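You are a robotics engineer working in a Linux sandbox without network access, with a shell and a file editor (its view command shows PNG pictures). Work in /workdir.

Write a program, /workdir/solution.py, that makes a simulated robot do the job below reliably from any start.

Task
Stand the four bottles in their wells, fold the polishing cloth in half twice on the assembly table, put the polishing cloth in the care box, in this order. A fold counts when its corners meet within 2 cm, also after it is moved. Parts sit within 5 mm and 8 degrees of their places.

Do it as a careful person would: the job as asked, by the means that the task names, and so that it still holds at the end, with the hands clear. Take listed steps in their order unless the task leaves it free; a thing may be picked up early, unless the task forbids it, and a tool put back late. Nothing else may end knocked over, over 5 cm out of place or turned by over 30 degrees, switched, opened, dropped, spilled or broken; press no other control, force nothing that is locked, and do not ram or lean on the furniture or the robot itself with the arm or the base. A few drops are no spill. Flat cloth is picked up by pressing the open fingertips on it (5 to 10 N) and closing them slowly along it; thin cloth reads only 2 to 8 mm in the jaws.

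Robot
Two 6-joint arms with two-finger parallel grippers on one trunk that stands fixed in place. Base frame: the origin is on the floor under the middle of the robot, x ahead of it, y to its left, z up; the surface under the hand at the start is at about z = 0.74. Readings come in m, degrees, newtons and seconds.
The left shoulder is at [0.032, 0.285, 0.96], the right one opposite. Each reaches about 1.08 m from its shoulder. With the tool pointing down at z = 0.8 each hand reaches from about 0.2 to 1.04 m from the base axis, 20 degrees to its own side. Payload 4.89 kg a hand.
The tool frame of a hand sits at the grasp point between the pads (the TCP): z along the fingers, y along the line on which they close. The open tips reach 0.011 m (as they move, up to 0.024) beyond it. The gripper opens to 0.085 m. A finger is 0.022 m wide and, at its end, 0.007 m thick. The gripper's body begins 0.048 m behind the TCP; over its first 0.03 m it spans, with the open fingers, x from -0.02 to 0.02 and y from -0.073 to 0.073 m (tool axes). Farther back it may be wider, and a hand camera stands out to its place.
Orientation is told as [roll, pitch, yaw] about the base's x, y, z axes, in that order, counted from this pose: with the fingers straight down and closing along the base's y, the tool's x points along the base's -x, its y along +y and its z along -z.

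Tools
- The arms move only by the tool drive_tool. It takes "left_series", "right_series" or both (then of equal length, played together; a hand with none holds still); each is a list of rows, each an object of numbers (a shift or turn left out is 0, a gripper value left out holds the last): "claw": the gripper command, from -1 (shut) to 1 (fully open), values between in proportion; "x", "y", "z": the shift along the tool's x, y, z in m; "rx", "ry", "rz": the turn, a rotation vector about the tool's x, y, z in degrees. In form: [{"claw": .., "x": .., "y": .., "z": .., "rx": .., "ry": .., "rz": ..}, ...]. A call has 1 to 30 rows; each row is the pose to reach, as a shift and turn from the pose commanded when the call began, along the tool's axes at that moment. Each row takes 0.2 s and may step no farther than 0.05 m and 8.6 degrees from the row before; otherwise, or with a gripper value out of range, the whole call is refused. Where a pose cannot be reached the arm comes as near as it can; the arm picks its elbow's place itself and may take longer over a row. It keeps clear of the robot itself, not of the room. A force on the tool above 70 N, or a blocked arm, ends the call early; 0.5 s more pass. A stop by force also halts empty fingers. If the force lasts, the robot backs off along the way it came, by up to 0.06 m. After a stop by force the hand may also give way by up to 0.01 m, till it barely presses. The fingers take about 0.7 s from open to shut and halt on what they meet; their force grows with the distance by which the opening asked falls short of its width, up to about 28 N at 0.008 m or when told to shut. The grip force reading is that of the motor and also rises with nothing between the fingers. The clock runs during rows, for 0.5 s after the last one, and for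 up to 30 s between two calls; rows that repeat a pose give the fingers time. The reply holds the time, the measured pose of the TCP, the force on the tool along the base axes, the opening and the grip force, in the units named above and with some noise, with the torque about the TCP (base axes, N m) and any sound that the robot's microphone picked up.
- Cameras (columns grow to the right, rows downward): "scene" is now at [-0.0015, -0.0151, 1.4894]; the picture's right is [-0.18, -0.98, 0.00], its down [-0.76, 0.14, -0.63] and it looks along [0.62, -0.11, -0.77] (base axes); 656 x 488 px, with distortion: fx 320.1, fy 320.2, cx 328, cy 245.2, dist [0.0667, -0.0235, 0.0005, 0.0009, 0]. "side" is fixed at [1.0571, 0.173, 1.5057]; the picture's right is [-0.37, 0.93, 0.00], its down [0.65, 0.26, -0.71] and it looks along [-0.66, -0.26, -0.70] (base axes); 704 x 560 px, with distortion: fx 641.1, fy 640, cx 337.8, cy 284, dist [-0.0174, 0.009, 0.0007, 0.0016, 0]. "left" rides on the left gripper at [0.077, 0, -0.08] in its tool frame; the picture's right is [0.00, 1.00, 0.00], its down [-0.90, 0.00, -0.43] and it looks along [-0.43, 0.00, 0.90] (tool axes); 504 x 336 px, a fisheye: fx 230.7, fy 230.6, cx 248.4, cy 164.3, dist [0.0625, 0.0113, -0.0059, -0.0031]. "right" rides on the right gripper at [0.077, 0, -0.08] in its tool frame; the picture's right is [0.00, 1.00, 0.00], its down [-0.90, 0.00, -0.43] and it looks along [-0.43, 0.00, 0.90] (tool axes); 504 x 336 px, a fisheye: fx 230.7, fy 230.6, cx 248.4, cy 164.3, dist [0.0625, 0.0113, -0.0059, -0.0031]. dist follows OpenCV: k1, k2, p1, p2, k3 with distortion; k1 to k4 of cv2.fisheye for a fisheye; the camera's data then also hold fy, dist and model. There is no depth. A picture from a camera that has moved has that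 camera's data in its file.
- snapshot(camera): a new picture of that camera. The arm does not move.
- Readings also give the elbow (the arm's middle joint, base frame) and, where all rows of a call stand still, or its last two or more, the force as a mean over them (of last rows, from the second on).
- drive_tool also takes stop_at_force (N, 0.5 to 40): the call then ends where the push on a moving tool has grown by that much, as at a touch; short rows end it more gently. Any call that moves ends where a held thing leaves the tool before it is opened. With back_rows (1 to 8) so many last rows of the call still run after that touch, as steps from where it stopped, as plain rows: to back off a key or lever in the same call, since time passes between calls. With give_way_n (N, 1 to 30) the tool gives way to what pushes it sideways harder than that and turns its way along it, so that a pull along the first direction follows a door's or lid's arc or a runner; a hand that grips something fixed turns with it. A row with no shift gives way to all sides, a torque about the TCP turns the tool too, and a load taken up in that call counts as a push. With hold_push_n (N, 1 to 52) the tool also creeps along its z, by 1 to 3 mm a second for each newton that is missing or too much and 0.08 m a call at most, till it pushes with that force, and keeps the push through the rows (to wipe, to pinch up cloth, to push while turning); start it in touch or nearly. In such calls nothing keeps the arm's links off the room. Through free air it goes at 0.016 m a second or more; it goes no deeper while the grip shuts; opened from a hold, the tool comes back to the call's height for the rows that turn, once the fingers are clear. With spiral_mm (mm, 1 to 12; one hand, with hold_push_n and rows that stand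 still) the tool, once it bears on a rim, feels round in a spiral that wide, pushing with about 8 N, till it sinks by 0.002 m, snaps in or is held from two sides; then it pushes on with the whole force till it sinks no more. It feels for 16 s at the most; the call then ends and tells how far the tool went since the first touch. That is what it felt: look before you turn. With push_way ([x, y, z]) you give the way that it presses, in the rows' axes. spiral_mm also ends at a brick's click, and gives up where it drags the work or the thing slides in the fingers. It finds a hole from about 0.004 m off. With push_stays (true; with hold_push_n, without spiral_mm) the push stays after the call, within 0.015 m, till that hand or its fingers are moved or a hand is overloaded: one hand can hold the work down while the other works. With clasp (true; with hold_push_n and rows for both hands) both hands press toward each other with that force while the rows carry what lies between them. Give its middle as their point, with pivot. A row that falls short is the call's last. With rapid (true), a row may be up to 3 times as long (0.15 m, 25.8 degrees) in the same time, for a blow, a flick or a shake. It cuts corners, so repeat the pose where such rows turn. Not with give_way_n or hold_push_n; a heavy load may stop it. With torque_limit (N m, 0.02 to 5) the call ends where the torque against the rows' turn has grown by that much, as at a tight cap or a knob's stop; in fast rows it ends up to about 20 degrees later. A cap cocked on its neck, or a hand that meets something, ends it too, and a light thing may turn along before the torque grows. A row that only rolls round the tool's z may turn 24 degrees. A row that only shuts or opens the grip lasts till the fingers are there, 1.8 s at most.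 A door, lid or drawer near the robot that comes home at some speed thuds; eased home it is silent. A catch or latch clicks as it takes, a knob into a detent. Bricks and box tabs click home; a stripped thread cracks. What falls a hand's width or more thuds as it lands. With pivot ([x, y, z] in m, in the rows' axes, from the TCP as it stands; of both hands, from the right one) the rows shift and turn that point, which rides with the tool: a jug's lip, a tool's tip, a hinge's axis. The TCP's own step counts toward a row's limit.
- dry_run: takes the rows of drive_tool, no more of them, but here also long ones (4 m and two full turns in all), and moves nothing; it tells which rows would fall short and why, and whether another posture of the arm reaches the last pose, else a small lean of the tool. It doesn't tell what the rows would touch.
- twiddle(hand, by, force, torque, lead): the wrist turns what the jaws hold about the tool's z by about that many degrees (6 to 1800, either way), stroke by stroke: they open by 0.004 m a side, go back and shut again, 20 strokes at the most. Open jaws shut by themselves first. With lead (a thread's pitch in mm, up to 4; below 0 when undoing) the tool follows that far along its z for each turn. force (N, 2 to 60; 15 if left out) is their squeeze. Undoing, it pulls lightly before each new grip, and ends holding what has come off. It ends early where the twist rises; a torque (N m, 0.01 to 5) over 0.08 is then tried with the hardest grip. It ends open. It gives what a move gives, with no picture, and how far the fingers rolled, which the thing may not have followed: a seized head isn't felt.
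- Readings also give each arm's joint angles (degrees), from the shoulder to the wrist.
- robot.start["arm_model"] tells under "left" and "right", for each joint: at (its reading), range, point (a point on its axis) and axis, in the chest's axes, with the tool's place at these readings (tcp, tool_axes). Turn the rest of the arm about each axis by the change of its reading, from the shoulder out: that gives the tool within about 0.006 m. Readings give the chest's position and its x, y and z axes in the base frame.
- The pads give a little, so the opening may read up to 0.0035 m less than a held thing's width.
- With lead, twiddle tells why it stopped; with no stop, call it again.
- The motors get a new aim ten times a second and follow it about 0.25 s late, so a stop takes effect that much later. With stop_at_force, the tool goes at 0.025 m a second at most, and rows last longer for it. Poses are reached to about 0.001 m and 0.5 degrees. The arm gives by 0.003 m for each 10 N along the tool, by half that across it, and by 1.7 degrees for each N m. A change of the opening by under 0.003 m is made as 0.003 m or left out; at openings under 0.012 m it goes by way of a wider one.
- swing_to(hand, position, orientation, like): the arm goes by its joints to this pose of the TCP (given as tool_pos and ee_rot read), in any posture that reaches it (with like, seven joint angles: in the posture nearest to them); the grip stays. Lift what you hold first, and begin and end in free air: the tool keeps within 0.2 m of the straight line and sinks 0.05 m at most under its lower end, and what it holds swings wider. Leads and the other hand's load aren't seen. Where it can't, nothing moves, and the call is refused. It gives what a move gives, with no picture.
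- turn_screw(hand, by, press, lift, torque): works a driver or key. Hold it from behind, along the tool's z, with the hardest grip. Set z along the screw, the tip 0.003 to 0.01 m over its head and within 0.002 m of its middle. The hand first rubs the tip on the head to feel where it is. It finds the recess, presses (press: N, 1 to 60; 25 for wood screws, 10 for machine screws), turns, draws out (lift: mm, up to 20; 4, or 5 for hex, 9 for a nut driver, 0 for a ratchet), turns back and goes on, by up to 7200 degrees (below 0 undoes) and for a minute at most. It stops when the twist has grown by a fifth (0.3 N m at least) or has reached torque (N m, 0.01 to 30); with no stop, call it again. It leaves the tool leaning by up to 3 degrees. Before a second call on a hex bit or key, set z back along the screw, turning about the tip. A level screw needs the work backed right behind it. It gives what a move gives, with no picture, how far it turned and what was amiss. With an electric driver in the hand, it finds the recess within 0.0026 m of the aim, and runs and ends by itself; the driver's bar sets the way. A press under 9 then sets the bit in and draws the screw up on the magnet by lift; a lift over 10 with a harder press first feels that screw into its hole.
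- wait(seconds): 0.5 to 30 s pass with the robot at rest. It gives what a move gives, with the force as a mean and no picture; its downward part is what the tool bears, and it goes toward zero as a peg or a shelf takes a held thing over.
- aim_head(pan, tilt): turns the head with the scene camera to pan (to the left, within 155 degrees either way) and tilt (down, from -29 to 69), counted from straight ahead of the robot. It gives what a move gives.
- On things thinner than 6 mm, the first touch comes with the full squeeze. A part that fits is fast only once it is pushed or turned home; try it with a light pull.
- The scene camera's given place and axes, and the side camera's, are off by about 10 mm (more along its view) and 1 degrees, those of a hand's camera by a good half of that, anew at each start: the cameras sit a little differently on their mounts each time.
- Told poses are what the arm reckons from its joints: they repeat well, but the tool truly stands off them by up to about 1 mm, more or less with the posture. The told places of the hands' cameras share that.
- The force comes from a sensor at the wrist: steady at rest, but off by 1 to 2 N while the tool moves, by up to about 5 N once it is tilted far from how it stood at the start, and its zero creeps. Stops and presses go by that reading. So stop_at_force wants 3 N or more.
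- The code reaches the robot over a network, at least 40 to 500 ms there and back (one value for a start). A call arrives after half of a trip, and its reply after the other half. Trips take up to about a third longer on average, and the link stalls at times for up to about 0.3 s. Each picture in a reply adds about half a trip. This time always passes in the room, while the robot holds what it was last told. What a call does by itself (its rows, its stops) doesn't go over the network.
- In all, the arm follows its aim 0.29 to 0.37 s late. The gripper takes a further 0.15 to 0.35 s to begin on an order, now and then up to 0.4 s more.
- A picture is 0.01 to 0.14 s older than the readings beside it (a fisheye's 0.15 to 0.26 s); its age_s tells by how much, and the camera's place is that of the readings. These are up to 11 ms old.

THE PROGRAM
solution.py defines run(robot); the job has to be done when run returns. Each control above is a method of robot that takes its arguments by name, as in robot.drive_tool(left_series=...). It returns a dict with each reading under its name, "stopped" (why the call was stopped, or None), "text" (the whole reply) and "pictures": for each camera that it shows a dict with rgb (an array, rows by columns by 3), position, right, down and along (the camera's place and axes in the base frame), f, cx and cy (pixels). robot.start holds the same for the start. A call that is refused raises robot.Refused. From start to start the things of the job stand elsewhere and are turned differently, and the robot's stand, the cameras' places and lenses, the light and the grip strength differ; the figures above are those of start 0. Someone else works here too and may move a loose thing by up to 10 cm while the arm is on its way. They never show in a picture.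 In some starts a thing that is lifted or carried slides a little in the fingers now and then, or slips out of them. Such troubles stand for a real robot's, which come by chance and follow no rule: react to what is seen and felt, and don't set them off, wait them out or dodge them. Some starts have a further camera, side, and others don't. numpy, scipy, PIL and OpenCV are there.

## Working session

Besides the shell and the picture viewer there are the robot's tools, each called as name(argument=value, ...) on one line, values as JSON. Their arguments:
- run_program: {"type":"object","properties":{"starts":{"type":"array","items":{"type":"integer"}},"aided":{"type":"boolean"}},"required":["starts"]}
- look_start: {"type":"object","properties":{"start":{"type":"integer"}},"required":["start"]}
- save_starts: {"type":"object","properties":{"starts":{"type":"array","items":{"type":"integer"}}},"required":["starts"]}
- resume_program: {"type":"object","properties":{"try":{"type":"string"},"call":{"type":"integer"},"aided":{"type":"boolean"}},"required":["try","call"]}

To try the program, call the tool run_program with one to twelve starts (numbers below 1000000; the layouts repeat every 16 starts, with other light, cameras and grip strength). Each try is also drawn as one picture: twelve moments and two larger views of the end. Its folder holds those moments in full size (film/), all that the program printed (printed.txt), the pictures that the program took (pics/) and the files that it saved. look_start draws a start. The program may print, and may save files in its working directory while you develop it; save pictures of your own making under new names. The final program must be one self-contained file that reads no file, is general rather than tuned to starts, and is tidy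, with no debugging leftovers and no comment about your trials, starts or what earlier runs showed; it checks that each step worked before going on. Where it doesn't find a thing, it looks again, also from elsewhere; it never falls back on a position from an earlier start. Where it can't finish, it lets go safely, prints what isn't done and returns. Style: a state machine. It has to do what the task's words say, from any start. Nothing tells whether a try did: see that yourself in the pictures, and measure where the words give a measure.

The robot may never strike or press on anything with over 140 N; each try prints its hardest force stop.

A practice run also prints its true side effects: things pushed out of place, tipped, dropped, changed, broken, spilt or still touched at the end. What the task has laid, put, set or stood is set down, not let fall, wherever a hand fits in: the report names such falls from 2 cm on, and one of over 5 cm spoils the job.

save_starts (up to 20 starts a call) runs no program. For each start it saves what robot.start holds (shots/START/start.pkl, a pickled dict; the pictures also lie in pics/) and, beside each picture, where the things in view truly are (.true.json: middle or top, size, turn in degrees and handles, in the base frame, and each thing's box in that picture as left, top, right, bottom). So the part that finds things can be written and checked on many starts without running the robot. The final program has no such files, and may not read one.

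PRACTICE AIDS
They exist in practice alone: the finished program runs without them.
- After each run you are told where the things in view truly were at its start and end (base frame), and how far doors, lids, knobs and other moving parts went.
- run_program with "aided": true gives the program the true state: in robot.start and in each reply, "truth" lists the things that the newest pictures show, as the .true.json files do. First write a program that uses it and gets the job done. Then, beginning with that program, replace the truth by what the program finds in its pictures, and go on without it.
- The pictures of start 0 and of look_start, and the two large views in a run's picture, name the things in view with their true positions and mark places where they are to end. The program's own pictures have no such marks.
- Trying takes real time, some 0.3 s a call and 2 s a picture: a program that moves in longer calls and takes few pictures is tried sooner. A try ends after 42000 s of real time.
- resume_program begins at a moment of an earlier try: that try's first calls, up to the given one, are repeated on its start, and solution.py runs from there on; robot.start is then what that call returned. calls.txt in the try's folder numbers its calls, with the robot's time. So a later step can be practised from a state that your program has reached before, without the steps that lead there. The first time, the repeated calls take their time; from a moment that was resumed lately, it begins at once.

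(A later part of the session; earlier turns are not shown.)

```bash
cd /workdir; for f in dev/exp{1,2,3,4,5,6,7,8,9,10,11,12}.py; do echo "## $f"; cat $f | cut -c1-200 | head -22; done | head -190
```

```text
## dev/exp1.py
import os,sys
def run(robot):
    print(os.getcwd(), os.listdir('.'))
    b=Bot(robot)
    print([m for m in dir(robot) if not m.startswith('_')])
    T={t['name']:t for t in robot.start['truth']}
    t0=time.time()
    r=b.move(left=([0.58,0.115,0.90],rpy(0,20,0)),right=([0.70,-0.335,0.88],rpy(0,20,0)))
    print(time.time()-t0, r.keys(), r['text'], list(r['pictures']))
    t0=time.time()
    b.snap('left','a_left'); print(time.time()-t0)
    b.snap('right','a_right')
    b.move(left=([0.52,0.115,0.86],rpy(0,0,0)),right=([0.66,-0.335,0.84],rpy(0,0,0)))
    b.rep()
    b.snap('left','b_left'); b.snap('right','b_right'); b.snap('scene','b_scene'); 
    r=robot.snapshot(camera='side'); print(r.keys(), r['text'])
    r=robot.dry_run(right_series=[{'z':-0.2},{'z':-0.2,'x':-0.8}]); print(r)
## dev/exp2.py
def run(robot):
    b=Bot(robot); t0=time.time()
    c=np.array(cloth(b)['own_corners'])
    p=c[3][:2]+0.02*(c[0]*0+np.array([-0.9,0.4,0]))[:2]
    pinch(b,'left',p,rpy(0,0,-25),z0=0.85)
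    b.snap('left','a_left'); cloth(b)
    b.move(left=[([0.58,0.11,0.95],rpy(0,0,0)),([0.56,0.15,1.25],rpy(0,0,0))],right=[([0.56,-0.3,1.05],rpy(0,0,0)),([0.56,-0.25,1.05],rpy(0,-60,90))],hold=5); b.rep(); 
    b.last=robot.aim_head(pan=15,tilt=40)
    b.snap('left','b_left');b.snap('right','b_right');b.snap('scene','b_scene');b.snap('side','b_side')
    b.last=robot.wait(seconds=0.5); cloth(b)
    print(time.time()-t0)
## dev/exp3.py
def run(robot):
    b=Bot(robot)
    c=cc(b)
    dR=np.array([0.87,-0.5,0]); dL=np.array([-0.1,1.0,0]); dL/=np.linalg.norm(dL)
    pR=c[3]-0.018*dR; pL=c[2]-0.018*dL
    RR=rpy(0,0,150); RL=rpy(0,0,-85)
    b.move(left=[([*pL[:2],0.95],RL,claw(0.05)),([*pL[:2],0.79],RL)],right=[([*pR[:2],0.95],RR,claw(0.05)),([*pR[:2],0.79],RR)]); lap(b,'above')
    b.snap('left','a_left'); b.snap('right','a_right')
    b.move(left=([*pL[:2],0.7615],RL),right=([*pR[:2],0.7615],RR),step=0.015); lap(b,'down')
    grip(b,['left','right'],0,n=2,dz=-0.002); lap(b,'shut'); cc(b)
    b.move(left=[([*pL[:2],0.86],RL),([0.72,0.335,1.10],rpy(0,0,-90))],right=[([*pR[:2],0.86],RR),([0.72,0.105,1.10],rpy(0,0,90))]); lap(b,'lift'); cc(b)
    b.snap('scene','b_scene');b.snap('side','b_side')
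    b.move(left=([0.72,0.375,1.10],),stop_at_force=3); lap(b,'stretch'); cc(b)
    b.snap('scene','c_scene');b.snap('side','c_side')
    yl=b.pose('left')[0][1]-0.008; yr=0.105
    b.move(left=[([0.76,yl,1.03],),([0.60,yl,0.88],),([0.47,yl,0.785],),([0.44,yl,0.772],)],right=[([0.76,yr,1.03],),([0.60,yr,0.88],),([0.47,yr,0.785],),([0.44,yr,0.772],)]); lap(b,'lay'); cc(b)
    b.snap('scene','d_scene');b.snap('side','d_side')
    grip(b,['left','right'],0.05,n=1); lap(b,'open')
    b.move(left=[up(b,'left',0.06),([0.6,0.22,0.97],rpy(0,20,0))],right=[up(b,'right',0.06),([0.5,-0.1,1.0],rpy(0,0,60))]); lap(b,'away'); cc(b)
    b.snap('left','e_left');b.snap('side','e_side')
## dev/exp4.py
def run(robot):
    b=Bot(robot)
    yl,yr=0.26,0.005
    b.move(left=[up(b,'left',0.1),([0.47,yl-0.02,1.09],rpy(0,0,-90))],right=[up(b,'right',0.1),([0.47,yr,1.09],rpy(0,0,90))]); lap(b,'lift'); cc(b)
    b.move(left=[([0.42,yl,1.055],),([0.44,yl,0.99],),([0.55,yl,0.88],),([0.68,yl,0.79],),([0.73,yl,0.772],)],right=[([0.42,yr,1.055],),([0.44,yr,0.99],),([0.55,yr,0.88],),([0.68,yr,0.79],),([0.73,yr,
    b.snap('scene','d_scene');b.snap('side','d_side')
    b.move(left=[([0.73,yl,0.773],None,claw(0.04)),up(b,'left',0.003),up(b,'left',0.004),up(b,'left',0.005),up(b,'left',0.08),([0.62,0.13,1.0],rpy(0,20,0))],right=[([0.73,yr,0.773],None,claw(0.04)),up
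    b.snap('left','e_left');b.snap('side','e_side')
## dev/exp5.py
def run(robot):
    b=Bot(robot); b.last=robot.wait(seconds=0.5)
    c=cc(b); RL=rpy(0,0,-90); RR=rpy(0,0,90)
    pL=c[2][:2]+[-0.015,-0.022]; pR=c[3][:2]+[-0.029,0.022]
    b.move(left=[([*pL,0.86],RL,claw(0.04)),([*pL,0.772],RL)],right=[([*pR,0.86],RR,claw(0.04)),([*pR,0.772],RR)]); lap(b,'above')
    b.move(left=([*pL,0.7605],RL),right=([*pR,0.7605],RR),step=0.01); lap(b,'down')
    b.snap('left','a_left'); b.snap('right','a_right')
    grip(b,['left','right'],0,n=4,dz=-0.0015); lap(b,'shut'); cc(b)
    b.snap('left','b_left'); b.snap('right','b_right')
    b.move(left=([pL[0]-0.04,pL[1],0.84],RL),right=([pR[0]-0.04,pR[1],0.84],RR)); lap(b,'lift'); cc(b)
    b.snap('left','c_left'); b.snap('right','c_right'); b.snap('side','c_side')
    xl=c[1][0]+0.012; xr=c[0][0]+0.02
    b.move(left=[([0.64,pL[1],0.885],),([0.55,pL[1],0.86],),([0.49,pL[1],0.81],),([xl,pL[1],0.775],)],right=[([0.64,pR[1],0.885],),([0.55,pR[1],0.86],),([0.49,pR[1],0.81],),([xr,pR[1],0.775],)]); lap(
    b.snap('left','d_left'); b.snap('right','d_right'); b.snap('side','d_side')
    grip(b,['left','right'],0.05,n=1); lap(b,'open'); cc(b)
    b.snap('left','e_left'); b.snap('right','e_right')
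    b.move(left=up(b,'left',0.1),right=up(b,'right',0.1)); lap(b,'up'); cc(b)
    b.snap('left','f_left'); b.snap('right','f_right'); b.snap('side','f_side')
## dev/exp6.py
def run(robot):
    b=Bot(robot); b.last=robot.wait(seconds=0.5); b.cmd={h:b.pose(h) for h in('left','right')}
    c=cc(b); RL=rpy(0,0,-90); RR=rpy(0,0,90)
    pL=c[2][:2]+[-0.014,-0.022]; pR=c[3][:2]+[-0.014,0.022]
    b.move(left=[([*pL,0.86],RL,claw(0.04)),([*pL,0.772],RL),([*pL,0.7615],RL)],right=[([*pR,0.86],RR,claw(0.04)),([*pR,0.772],RR),([*pR,0.7615],RR)]); lap(b,'down')
    grip(b,['left','right'],0,n=1,dz=-0.0015); lap(b,'shut'); c1=cc(b)
    oL=c[2][1]-pL[1]; oR=c[3][1]-pR[1]
    tL=c1[1][:2]+[0.034,-oL]; tR=c1[0][:2]+[0.034,-oR]
    def arc(p,t,H,ze): return [([*(p+(t-p)*s),z],) for s,z in((0.06,0.80),(0.25,0.76+H*0.85),(0.5,0.76+H),(0.75,0.76+H*0.8),(0.93,0.80),(1,ze))]
    b.move(left=arc(pL,tL,0.11,0.778),right=arc(pR,tR,0.11,0.778)); lap(b,'fold'); cc(b)
    b.snap('left','a_left'); b.snap('right','a_right')
    grip(b,['left','right'],0.06,n=1); lap(b,'open'); cc(b)
    b.move(left=up(b,'left',0.1),right=up(b,'right',0.1)); lap(b,'up'); c=cc(b)
    b.snap('left','b_left'); b.snap('right','b_right')
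    # second fold
    A=(c[1]+c[2])[:2]/2; B=(c[0]+c[3])[:2]/2; d=unit(A-B); n=np.array([d[1],-d[0]])
    R=tool(d,[-1,0],3); p=A-0.017*d+0.065*n
    b.move(left=[([*p,0.86],R,claw(0.046)),([*p,0.776],R),([*p,0.762],R)],right=[([0.5,-0.25,1.0],rpy(0,0,45))]*3); lap(b,'down')
    b.snap('left','c_left')
    grip(b,['left'],0,n=1,dz=-0.0015); lap(b,'shut'); c=cc(b)
    b.snap('left','d_left')
    B=(c[0]+c[3])[:2]/2; t=B+0.04*d+0.065*n
## dev/exp7.py
def run(robot):
    b=Bot(robot); b.last=robot.wait(seconds=0.5); b.cmd={h:b.pose(h) for h in('left','right')}
    c=cc(b); lap(b,'begin')
    d=np.array([0,-1.]); R=tool(d,[-1,0],5); p=np.array([0.468+0.065,-0.024+0.024])
    b.move(left=([0.5,0.35,0.98],rpy(0,0,0)),right=([0.5,-0.2,1.0],R,claw(0.06)))
    b.move(right=[([*p,0.95],R),([*p,0.79],R),([*p,0.763],R)]); lap(b,'down'); cc(b)
    b.snap('right','a_right')
    grip(b,['right'],0,n=1,dz=-0.003); lap(b,'shut'); cc(b)
    b.snap('right','b_right')
    R=tool(d,[-1,0],0)
    b.move(right=[([p[0],p[1]+0.02,0.83],R),([p[0],p[1]+0.07,0.90],R),([p[0],p[1]+0.07,1.06],R)]); lap(b,'lift'); cc(b)
    b.snap('right','c_right'); b.snap('side','c_side')
    x=0.534-0.015
    b.move(right=[([x,-0.275,1.06],),([x,-0.275,0.91],)]); lap(b,'over'); cc(b); b.snap('side','d_side')
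    b.move(right=[([x,-0.285,0.87],),([x,-0.33,0.82],),([x,-0.37,0.797],)],step=0.025); lap(b,'lay'); cc(b); b.snap('right','e_right')
    grip(b,['right'],0.08,n=1); lap(b,'open'); cc(b)
    b.move(right=up(b,'right',0.1)); lap(b,'up'); c=cc(b)
    b.snap('right','f_right'); b.snap('side','f_side')
## dev/exp8.py
def run(robot):
    b=Bot(robot)
    lap(b,'begin')
    d=np.array([0,-1.]); R=tool(d,[-1,0],11); p=np.array([0.468+0.05,-0.024+0.028])
    b.move(left=([0.5,0.35,0.98],rpy(0,0,0)),right=([0.5,-0.2,1.0],R,claw(0.06)))
    b.move(right=[([*p,0.95],R),([*p,0.79],R),([*p,0.7615],R)]); lap(b,'down'); cc(b)
    b.snap('right','a_right')
    grip(b,['right'],0,n=1,dz=-0.002); lap(b,'shut'); cc(b)
    b.snap('right','b_right')
    R=tool(d,[-1,0],0)
    b.move(right=[([p[0],p[1]+0.02,0.83],R),([p[0],p[1]+0.07,0.90],R),([p[0],p[1]+0.07,1.06],R)]); lap(b,'lift'); c=cc(b)
    b.snap('right','c_right'); b.snap('side','c_side')
    if c[0][2]<0.95: return
    x=0.534-0.03
    b.move(right=[([x,-0.285,1.06],),([x,-0.285,0.91],)]); lap(b,'over'); cc(b); b.snap('side','d_side')
    b.move(right=[([x,-0.295,0.87],),([x,-0.34,0.82],),([x,-0.38,0.797],)],step=0.025); lap(b,'lay'); cc(b); b.snap('right','e_right')
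    grip(b,['right'],0.08,n=1); lap(b,'open'); cc(b)
    b.move(right=up(b,'right',0.1)); lap(b,'up'); c=cc(b)
    b.snap('right','f_right'); b.snap('side','f_side')
## dev/exp9.py
def ext(w): return 0.024-0.057+math.sqrt(0.057**2-(w/2-0.006)**2)
def run(robot):
    b=Bot(robot)
    lap(b,'begin')
    R=rpy(0,0,0); q=[0.478,0.004]
    b.move(left=[([*q,0.86],R,-1),([*q,0.80],R),([*q,0.80],R)],hold=2)
    b.move(left=([*q,0.765],R),step=0.02); lap(b,'press'); cc(b)
    b.move(left=up(b,'left',0.08)); lap(b,'up'); cc(b)
    p=np.array([0.535,0.05])
    b.move(left=([0.5,0.35,0.98],rpy(0,0,0)),right=([0.5,-0.2,1.0],R,claw(0.075)))
    z=lambda w:0.7445+ext(w)
    b.move(right=[([*p,0.95],R),([*p,0.79],R),([*p,z(0.075)],R)]); lap(b,'down'); cc(b)
    b.snap('right','a_right')
    b.move(right=[([*p,z(w)+0.001],R,claw(w)) for w in (0.06,0.045,0.03,0)],hold=1); lap(b,'shut'); cc(b)
    b.snap('right','b_right')
    b.move(right=[([*p,0.99],R)]); lap(b,'lift'); c=cc(b)
    b.snap('right','c_right'); b.snap('side','c_side')
    if c[0][2]<0.88: return
    t=[0.534-0.009,-0.335-0.01]
    b.move(right=[([*t,0.99],),([*t,0.84],),([*t,0.80],),([*t,0.016+z(0)+0.004],)]); lap(b,'lay'); cc(b); b.snap('right','e_right')
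    b.move(right=[([*t,0.016+z(w)+0.003],R,claw(w)) for w in (0.05,0.075)],hold=1); lap(b,'open'); cc(b)
    b.move(right=up(b,'right',0.1)); lap(b,'up'); c=cc(b)
## dev/exp10.py
def run(robot):
    b=Bot(robot)
    lap(b,'begin')
    w=0.048; t=np.radians(13)
    d=np.array([-1,0.]); R=tool(d,[0,-1],13); p=np.array([0.466-0.005+w/2*math.cos(t)-ext(w)*math.sin(t),-0.024+0.05])
    z=0.74+ext(w)*math.cos(t)+(w/2+0.007)*math.sin(t)-0.004
    b.move(left=([0.5,0.35,0.98],rpy(0,0,0)),right=([0.5,-0.2,1.0],R,claw(w)))
    b.move(right=[([*p,0.95],R),([*p,0.79],R),([*p,z],R)]); lap(b,'down'); cc(b)
    b.snap('right','a_right')
    grip(b,['right'],0,n=1,dz=0); lap(b,'shut'); cc(b)
    b.snap('right','b_right')
    R=tool(d,[0,-1],0)
    b.move(right=[([p[0]+0.02,p[1],0.83],R),([p[0]+0.07,p[1],0.90],R),([p[0]+0.07,p[1],1.06],R)]); lap(b,'lift'); c=cc(b)
    b.snap('right','c_right'); b.snap('side','c_side')
    if c[0][2]<0.95: return
    y=-0.335-0.03
    b.move(right=[([0.59,y,1.06],),([0.59,y,0.92],)]); lap(b,'over'); cc(b); b.snap('side','d_side')
    b.move(right=[([0.575,y,0.88],),([0.53,y,0.835],),([0.49,y,0.81],),([0.485,y,0.796],)],step=0.025); lap(b,'lay'); cc(b); b.snap('right','e_right')
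    grip(b,['right'],0.07,n=1); lap(b,'open'); cc(b)
    b.move(right=up(b,'right',0.1)); lap(b,'up'); c=cc(b)
    b.snap('right','f_right'); b.snap('side','f_side')
## dev/exp11.py
def edge(pt,d,cam,w,tilt,press=0.004,gap=0.005):
    t=np.radians(tilt); R=tool(d,cam,tilt)
    p=np.array(pt[:2])+np.array(d)*(gap-w/2*math.cos(t)+ext(w)*math.sin(t))
```

```bash
cd /workdir; ls runs | tr '\n' ' '; for r in runs/005* runs/006*; do echo "## $r"; cut -c1-200 $r/printed.txt | head -40; done
```

```text
002_start0 003_start0 003_start2 004_start0 005_start0 006_start0 007_start0 008_start0 009_start0 010_start0 011_start0 012_start0 013_start17 013_start19 013_start20 013_start21 013_start22 013_start23 013_start26 013_start27 013_start28 013_start29 013_start30 013_start31 014_start0 014_start1 015_start0 016_start0 017_start0 018_start0 019_start0 020_start0 021_start0 022_start0 023_start0 024_start0 025_start0 026_start0 027_start0 028_start0 029_start0 030_start0 031_start0 032_start0 033_start0 034_start0 035_start0 036_start0 037_start0 038_start0 039_start0 040_start0 041_start0 042_start0 043_start0 044_start0 045_start0 046_start0 047_start0 048_start0 049_start0 050_start0 051_start33 052_start0 053_start0 054_start34 054_start37 054_start44 055_start37 056_start37 057_start37 ## runs/005_start0
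lift real 80 t 12.2  | [0.4713, 0.2399, 1.0899] f[0.2, -0.1, -0.8] w0.0036 | [0.4694, 0.0045, 1.0885] f[0.3, 0.5, -0.6] w0.0029
 CLOTH [0.474, 0.121, 0.961] [[0.492, -0.033, 0.808], [0.432, 0.264, 0.821], [0.471, 0.259, 1.072], [0.47, -0.013, 1.077]] open 0.13 top 1.111
lay real 50 t 15.8  | [0.7302, 0.2604, 0.7729] f[0.7, -2.5, 0.0] w0.0036 | [0.7285, 0.0055, 0.772] f[-0.5, 2.3, -0.1] w0.0029
 CLOTH [0.614, 0.135, 0.749] [[0.464, -0.036, 0.743], [0.454, 0.287, 0.743], [0.73, 0.279, 0.756], [0.729, -0.012, 0.76]] open 0.82 top 0.798
away real 32 t 21.0  | [0.621, 0.132, 1.0012] f[-0.5, 0.1, -0.4] w0.0395 | [0.6011, -0.2512, 1.0] f[-0.3, -0.1, 0.1] w0.0401
 CLOTH [0.618, 0.135, 0.743] [[0.464, -0.036, 0.743], [0.453, 0.286, 0.743], [0.768, 0.293, 0.743], [0.771, -0.024, 0.743]] open 0.99 top 0.749
## runs/006_start0
 CLOTH [0.618, 0.135, 0.743] [[0.464, -0.036, 0.743], [0.453, 0.286, 0.743], [0.768, 0.293, 0.743], [0.771, -0.024, 0.743]] open 0.99 top 0.749
above real 170 t 26.6  | [0.7534, 0.2707, 0.772] f[0.7, 0.1, 0.4] w0.0395 | [0.7429, -0.0013, 0.7733] f[-0.4, 0.6, 0.4] w0.0401
down real 9 t 27.8  | [0.7537, 0.2706, 0.7649] f[0.4, -0.1, 8.8] w0.0405 | [0.7425, -0.0019, 0.7653] f[0.0, 0.2, 10.5] w0.0405
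shut real 88 t 36.0  | [0.7532, 0.2706, 0.7666] f[-1.9, -2.1, 8.7] w0.0047 | [0.7423, -0.002, 0.7672] f[-0.5, 0.5, 10.2] w0.0076
 CLOTH [0.627, 0.135, 0.743] [[0.47, -0.035, 0.743], [0.465, 0.287, 0.743], [0.754, 0.292, 0.746], [0.758, -0.024, 0.743]] open 0.95 top 0.757
lift real 36 t 38.6  | [0.7125, 0.271, 0.8355] f[0.6, 0.6, -0.7] w0.0044 | [0.702, -0.0021, 0.8347] f[0.1, 0.2, -0.3] w0.0044
 CLOTH [0.617, 0.135, 0.759] [[0.47, -0.035, 0.743], [0.465, 0.287, 0.743], [0.714, 0.293, 0.815], [0.707, -0.024, 0.794]] open 0.81 top 0.827
fold real 51 t 42.3  | [0.4655, 0.2701, 0.7752] f[1.0, -0.2, 0.5] w0.0044 | [0.4833, -0.0019, 0.7764] f[-1.7, 0.3, 4.9] w0.0044
 CLOTH [0.529, 0.134, 0.748] [[0.473, -0.035, 0.743], [0.462, 0.287, 0.743], [0.467, 0.292, 0.754], [0.499, -0.023, 0.748]] open 0.46 top 0.766
open real 45 t 45.2  | [0.4656, 0.27, 0.7754] f[0.5, 0.1, 0.4] w0.0500 | [0.4837, -0.0021, 0.7762] f[-0.3, 0.2, 0.3] w0.0500
 CLOTH [0.535, 0.135, 0.748] [[0.5, -0.038, 0.743], [0.461, 0.282, 0.743], [0.443, 0.287, 0.769], [0.523, -0.023, 0.755]] open 0.48 top 0.773
up real 15 t 47.4  | [0.4654, 0.27, 0.875] f[0.7, -0.1, -0.4] w0.0500 | [0.4841, -0.0024, 0.875] f[0.1, 0.0, -0.3] w0.0500
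 CLOTH [0.532, 0.134, 0.746] [[0.496, -0.038, 0.743], [0.461, 0.283, 0.743], [0.43, 0.286, 0.745], [0.453, -0.031, 0.743]] open 0.56 top 0.758
```

```bash
cd /workdir; for r in runs/055* runs/056* runs/057*; do echo "## $r"; cut -c1-200 $r/printed.txt | head -34; done; grep -A22 "first_fold" runs/054_start37/printed.txt | grep -E "first_fold|pinch call|carry call|==" | cut -c1-220;  grep -A22 "first_fold" runs/054_start34/printed.txt | grep -E "first_fold|pinch call|carry call|==" | cut -c1-220
```

```text
## runs/055_start37
QUEUE j1.q 20:30:35
[ 1123 real, t 180.9, call 1, pic 0] first_fold 
      play {} l(667 63 36)F(-0.1 -0.1 0.2)w36.5 r(667 -163 37)F(-0.2 -0.5 0.0)w36.0 
      play {} l(667 63 25)F(-0.2 0.8 8.7)w37.1 r(668 -163 25)F(-1.1 1.3 7.3)w36.5 
      play {} l(666 63 26)F(-3.0 0.8 10.1)w4.0 r(668 -162 26)F(-3.3 -0.1 8.3)w4.5 
    pinch call 7 pic 2 l(666 63 26)F(-3.0 0.8 10.1)w4.0 r(668 -162 26)F(-3.3 -0.1 8.3)w4.5 CLOTH (373 -218 3) (374 102 3) (676 101 18) (681 -188 19) open 0.94 top 0.764
    carry call 8 pic 2 l(529 63 140)F(-0.3 -0.3 0.1)w4.0 r(531 -164 142)F(0.2 0.0 -0.7)w4.5 CLOTH (373 -218 3) (373 102 3) (532 106 126) (534 -198 131) open 0.57 top 0.871
  sink   pic 6 l(461 64 120)F(0.0 -0.4 -0.2)w4.0 r(464 -162 121)F(-0.1 0.0 -0.2)w4.5 (373 -218 3) (373 102 3) (463 108 105) (467 -196 109)
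  sink   pic 8 l(434 65 92)F(-0.1 -0.7 0.1)w4.0 r(438 -162 92)F(0.1 0.1 -0.1)w4.5 (373 -218 3) (373 102 3) (437 108 78) (441 -195 81)
  sink   pic 10 l(414 65 57)F(0.2 -0.7 0.0)w4.0 r(418 -162 57)F(-0.1 -0.2 -0.1)w4.5 (373 -218 3) (373 102 3) (415 109 42) (421 -196 46)
      play {} l(405 64 32)F(1.8 -0.4 4.6)w4.0 r(409 -162 31)F(1.1 0.2 3.9)w4.5 
  sink   pic 12 l(405 64 32)F(1.8 -0.4 4.6)w4.0 r(409 -162 31)F(1.1 0.2 3.9)w4.5 (378 -218 3) (372 103 3) (407 107 19) (423 -187 25)
      play {} l(398 65 33)F(1.2 0.1 3.1)w22.1 r(403 -162 32)F(1.1 -0.9 3.1)w22.4 
  open   pic 14 l(398 65 33)F(1.2 0.1 3.1)w22.1 r(403 -162 32)F(1.1 -0.9 3.1)w22.4 (380 -217 3) (373 103 3) (402 103 26) (379 -202 24)
      play {} l(391 65 33)F(1.3 -0.5 3.0)w36.0 r(396 -162 33)F(0.8 -0.8 2.4)w36.8 
  open   pic 16 l(391 65 33)F(1.3 -0.5 3.0)w36.0 r(396 -162 33)F(0.8 -0.8 2.4)w36.8 (380 -217 3) (373 103 3) (366 105 16) (375 -203 17)
      play {} l(380 65 32)F(1.0 -0.4 2.9)w50.9 r(386 -162 32)F(1.4 -0.4 2.4)w50.4 
  open   pic 18 l(380 65 32)F(1.0 -0.4 2.9)w50.9 r(386 -162 32)F(1.4 -0.4 2.4)w50.4 (378 -218 3) (370 103 3) (362 105 9) (372 -204 16)
      play {} l(380 65 121)F(-0.1 -0.2 -0.7)w50.9 r(385 -161 120)F(-0.8 -0.7 -0.7)w50.4 
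  ==  c2-c1 [-8.  3.  5.] c3-c0 [-7. 14. 10.] max 16 CLOTH (378 -219 3) (370 103 3) (362 106 8) (371 -205 13) open 0.53 top 0.763
    lower [array([373., 102.]), array([ 375., -217.])]
END 20:39:37
## runs/056_start37
QUEUE j2a.q 20:43:10
[    6 real, t 180.8, call 1, pic 0] first_fold 
      play {} l(666 63 37)F(-0.2 -0.5 0.5)w36.5 r(668 -163 38)F(-0.2 -0.4 0.0)w36.0 
      play {} l(667 63 25)F(0.1 0.8 8.2)w36.8 r(668 -163 25)F(-1.0 -1.2 7.9)w36.5 
      play {} l(667 62 27)F(-3.0 -1.6 10.1)w4.0 r(668 -163 27)F(-3.1 0.6 9.8)w3.2 
    pinch call 7 pic 2 l(667 62 27)F(-3.0 -1.6 10.1)w4.0 r(668 -163 27)F(-3.1 0.6 9.8)w3.2 CLOTH (372 -217 3) (374 103 3) (677 102 14) (678 -196 13) open 0.96 top 0.761
    carry call 8 pic 2 l(529 63 140)F(0.2 0.1 -0.2)w4.0 r(532 -164 141)F(0.1 -0.4 -0.3)w2.9 CLOTH (372 -217 3) (374 103 3) (533 107 124) (533 -201 127) open 0.58 top 0.873
    carry call 11 pic 4 l(421 66 56)F(0.2 -0.1 0.3)w4.0 r(424 -160 56)F(-0.2 -0.7 0.0)w2.9 CLOTH (372 -217 3) (374 103 3) (424 111 39) (425 -198 42) open 0.53 top 0.787
    carry call 12 pic 4 l(406 66 32)F(1.7 -0.2 3.9)w4.0 r(410 -160 32)F(2.1 -0.4 7.9)w2.9 CLOTH (374 -220 3) (369 102 3) (409 110 17) (400 -196 21) open 0.51 top 0.770
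  ==  c2-c1 [0. 8. 8.] c3-c0 [12. 22. 12.] max 25 CLOTH (375 -221 3) (367 101 3) (367 109 11) (387 -199 15) open 0.52 top 0.757
    lower [array([374., 103.]), array([ 374., -216.])]
END 20:48:58
## runs/057_start37
QUEUE j2b.q 20:49:46
[    6 real, t 180.8, call 1, pic 0] first_fold 
      play {} l(666 63 37)F(-0.2 -0.5 0.5)w36.5 r(668 -163 38)F(-0.2 -0.4 0.0)w36.0 
      play {} l(667 63 25)F(0.1 0.8 8.2)w36.8 r(668 -163 25)F(-1.0 -1.2 7.9)w36.5 
      play {} l(667 62 27)F(-3.0 -1.6 10.1)w4.0 r(668 -163 27)F(-3.1 0.6 9.8)w3.2 
    pinch call 7 pic 2 l(667 62 27)F(-3.0 -1.6 10.1)w4.0 r(668 -163 27)F(-3.1 0.6 9.8)w3.2 CLOTH (372 -217 3) (374 103 3) (677 102 14) (678 -196 13) open 0.96 top 0.761
    carry call 8 pic 2 l(529 63 141)F(-0.2 -0.1 0.2)w4.0 r(532 -164 141)F(-0.1 -0.5 -0.4)w2.9 CLOTH (372 -217 3) (374 103 3) (533 107 125) (533 -202 127) open 0.58 top 0.872
    carry call 11 pic 4 l(426 65 56)F(0.0 -0.3 0.1)w4.0 r(430 -161 56)F(0.0 -0.4 -0.3)w2.9 CLOTH (372 -217 3) (374 103 3) (429 110 39) (427 -199 43) open 0.53 top 0.788
    carry call 12 pic 4 l(406 66 32)F(2.1 -0.7 4.1)w4.0 r(410 -161 32)F(2.4 -0.5 7.5)w2.9 CLOTH (368 -218 3) (365 103 3) (410 109 17) (402 -197 21) open 0.53 top 0.772
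  ==  c2-c1 [3. 7. 8.] c3-c0 [21. 19. 11.] max 28 CLOTH (367 -217 3) (364 103 3) (367 110 11) (388 -198 14) open 0.53 top 0.760
    lower [array([374., 103.]), array([ 374., -216.])]
END 20:55:11
[  996 real, t 179.3, call 103, pic 37] first_fold 
    pinch call 109 pic 39 l(668 63 27)F(-2.7 -1.2 7.6)w4.8 r(668 -162 27)F(-3.0 0.7 8.7)w4.5 CLOTH (373 -218 3) (375 101 3) (677 93 17) (682 -187 20) open 0.94 top 0.765
    carry call 110 pic 39 l(531 62 141)F(0.3 -1.5 0.0)w4.8 r(533 -162 142)F(-0.1 1.0 -0.5)w4.5 CLOTH (373 -218 3) (375 101 3) (538 94 129) (535 -194 133) open 0.57 top 0.873
    carry call 113 pic 41 l(416 64 58)F(-0.1 -1.1 0.1)w4.8 r(418 -159 58)F(-0.3 0.6 -0.1)w4.5 CLOTH (373 -218 3) (375 101 3) (426 94 45) (428 -188 50) open 0.48 top 0.794
    carry call 114 pic 41 l(408 63 32)F(1.5 -0.9 5.6)w4.8 r(409 -159 32)F(1.3 0.8 6.5)w4.5 CLOTH (362 -215 3) (374 96 3) (405 92 29) (422 -185 25) open 0.47 top 0.771
  ==  c2-c1 [-3.  9. 13.] c3-c0 [-16.  19.   7.] max 25 CLOTH (359 -216 3) (374 99 3) (371 108 16) (343 -197 10) open 0.54 top 0.762
  == fold1 c2-c1 [-3.  9. 13.] c3-c0 [-16.  19.   7.] max 25 CLOTH (359 -216 3) (374 99 3) (371 108 16) (343 -197 10) open 0.54 top 0.762
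    carry call 127 pic 45 l(536 -47 480)F(0.7 1.1 1.4)w0.0 CLOTH (416 -3 3) (433 99 15) (432 -14 8) (468 73 2) open 0.20 top 0.813
[ 5277 real, t 669.1, call 373, pic 119] first_fold 
    pinch call 379 pic 121 l(638 56 26)F(-0.3 0.8 8.9)w8.0 r(642 -164 27)F(-3.4 -1.3 9.1)w4.5 CLOTH (654 96 8) (660 -197 15) (355 -216 3) (352 103 3) open 0.96 top 0.762
    carry call 380 pic 121 l(507 66 142)F(0.2 -1.0 0.0)w4.5 r(508 -157 141)F(-0.4 -0.4 -0.3)w4.5 CLOTH (517 108 121) (526 -190 129) (355 -215 3) (353 104 3) open 0.58 top 0.876
    carry call 383 pic 123 l(397 66 57)F(0.5 -0.7 0.6)w4.5 r(399 -160 57)F(-0.2 0.2 -0.1)w4.0 CLOTH (405 109 36) (416 -194 45) (355 -215 3) (353 104 3) open 0.50 top 0.793
    carry call 384 pic 123 l(389 67 33)F(2.2 -1.8 7.8)w4.5 r(391 -159 32)F(0.5 -0.6 5.6)w4.0 CLOTH (391 111 12) (409 -191 18) (346 -212 3) (345 93 3) open 0.48 top 0.766
  ==  c0-c3 [-18.   3.   5.] c1-c2 [-25.  11.   9.] max 27 CLOTH (324 101 8) (316 -201 12) (341 -212 3) (342 98 3) open 0.51 top 0.762
  == fold1 c0-c3 [-18.   3.   5.] c1-c2 [-25.  11.   9.] max 27 CLOTH (324 101 8) (316 -201 12) (341 -212 3) (342 98 3) open 0.51 top 0.762
    carry call 398 pic 127 l(708 -199 480)F(0.5 0.9 0.2)w4.5 CLOTH (690 -197 446) (773 -186 221) (769 -293 95) (852 -194 248) open 0.13 top 1.223
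    carry call 399 pic 127 l(469 217 35)F(0.4 -0.5 0.6)w4.5 CLOTH (433 217 20) (588 60 3) (696 -125 12) (686 125 5) open 0.46 top 0.785
[ 7006 real, t 843.5, call 471, pic 150] first_fold 
    pinch call 477 pic 152 l(688 47 26)F(-3.2 -0.5 11.3)w4.0 r(704 -166 27)F(-2.0 -0.1 6.6)w3.5 CLOTH (390 78 6) (414 -244 5) (715 -204 15) (701 85 3) open 0.97 top 0.755
    carry call 478 pic 152 l(552 43 140)F(0.3 -1.2 0.4)w4.0 r(569 -177 142)F(-0.2 0.7 -0.5)w3.2 CLOTH (390 78 6) (414 -244 5) (572 -220 124) (565 78 110) open 0.56 top 0.869
    carry call 481 pic 154 l(434 43 57)F(0.6 -3.9 0.8)w4.0 r(452 -183 58)F(-0.8 3.1 0.4)w3.2 CLOTH (390 78 6) (414 -244 5) (455 -226 38) (447 79 28) open 0.48 top 0.785
    carry call 482 pic 154 l(426 43 32)F(1.8 -4.4 5.3)w4.0 r(444 -184 35)F(1.1 2.0 10.5)w3.2 CLOTH (390 78 5) (409 -235 6) (453 -226 19) (439 78 13) open 0.48 top 0.763
  ==  c3-c0 [ 2. 10.  5.] c1-c2 [ 28. -16.   1.] max 32 CLOTH (388 79 4) (404 -239 5) (376 -223 4) (390 89 9) open 0.54 top 0.758
  == fold1 c3-c0 [ 2. 10.  5.] c1-c2 [ 28. -16.   1.] max 32 CLOTH (388 79 4) (404 -239 5) (376 -223 4) (390 89 9) open 0.54 top 0.758
    carry call 495 pic 158 l(710 -197 480)F(0.5 1.2 1.4)w0.3 CLOTH (388 81 4) (403 -237 5) (375 -221 4) (390 93 8) open 0.54 top 0.759
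[ 1051 real, t 204.5, call 111, pic 41] first_fold 
    pinch call 118 pic 43 l(799 262 27)F(-2.0 -0.1 7.2)w4.8 r(797 36 27)F(-2.0 0.4 9.0)w4.4 CLOTH (505 -21 3) (508 299 3) (808 295 3) (812 0 4) open 0.95 top 0.758
    carry call 119 pic 43 l(664 262 142)F(0.4 -0.3 -1.4)w4.8 r(663 37 141)F(0.5 1.1 -0.4)w4.4 CLOTH (505 -21 3) (508 299 3) (668 297 108) (679 0 120) open 0.58 top 0.872
    carry call 122 pic 45 l(550 262 57)F(0.4 -0.5 -0.3)w4.8 r(548 37 57)F(0.2 1.1 1.0)w4.4 CLOTH (505 -21 3) (508 299 3) (556 298 25) (563 -1 36) open 0.48 top 0.788
    carry call 123 pic 45 l(541 262 32)F(1.7 -1.9 3.1)w4.8 r(539 36 32)F(0.6 1.3 4.8)w4.4 CLOTH (506 -21 3) (508 299 3) (551 294 15) (552 -1 15) open 0.48 top 0.764
  ==  c2-c1 [-8.  6.  7.] c3-c0 [-9. 16. 10.] max 18 CLOTH (510 -22 3) (508 299 3) (500 305 10) (501 -6 13) open 0.52 top 0.762
  == fold1 c2-c1 [-8.  6.  7.] c3-c0 [-9. 16. 10.] max 18 CLOTH (510 -22 3) (508 299 3) (500 305 10) (501 -6 13) open 0.52 top 0.762
    pinch call 137 pic 50 r(562 4 28)F(-0.4 3.9 9.8)w12.8 CLOTH (520 -15 17) (504 286 3) (497 291 10) (510 -4 37) open 0.49 top 0.777
    carry call 138 pic 50 r(563 130 142)F(-0.5 -0.1 -0.1)w6.7 CLOTH (516 120 132) (504 283 3) (497 288 10) (508 147 152) open 0.33 top 0.892
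    carry call 140 pic 51 r(560 224 67)F(0.0 0.2 1.2)w6.7 CLOTH (515 214 58) (504 283 3) (497 288 9) (505 241 75) open 0.28 top 0.815
    carry call 141 pic 51 r(560 232 42)F(-0.6 0.4 4.2)w6.7 CLOTH (513 225 32) (504 283 3) (497 288 10) (510 259 50) open 0.28 top 0.797
```

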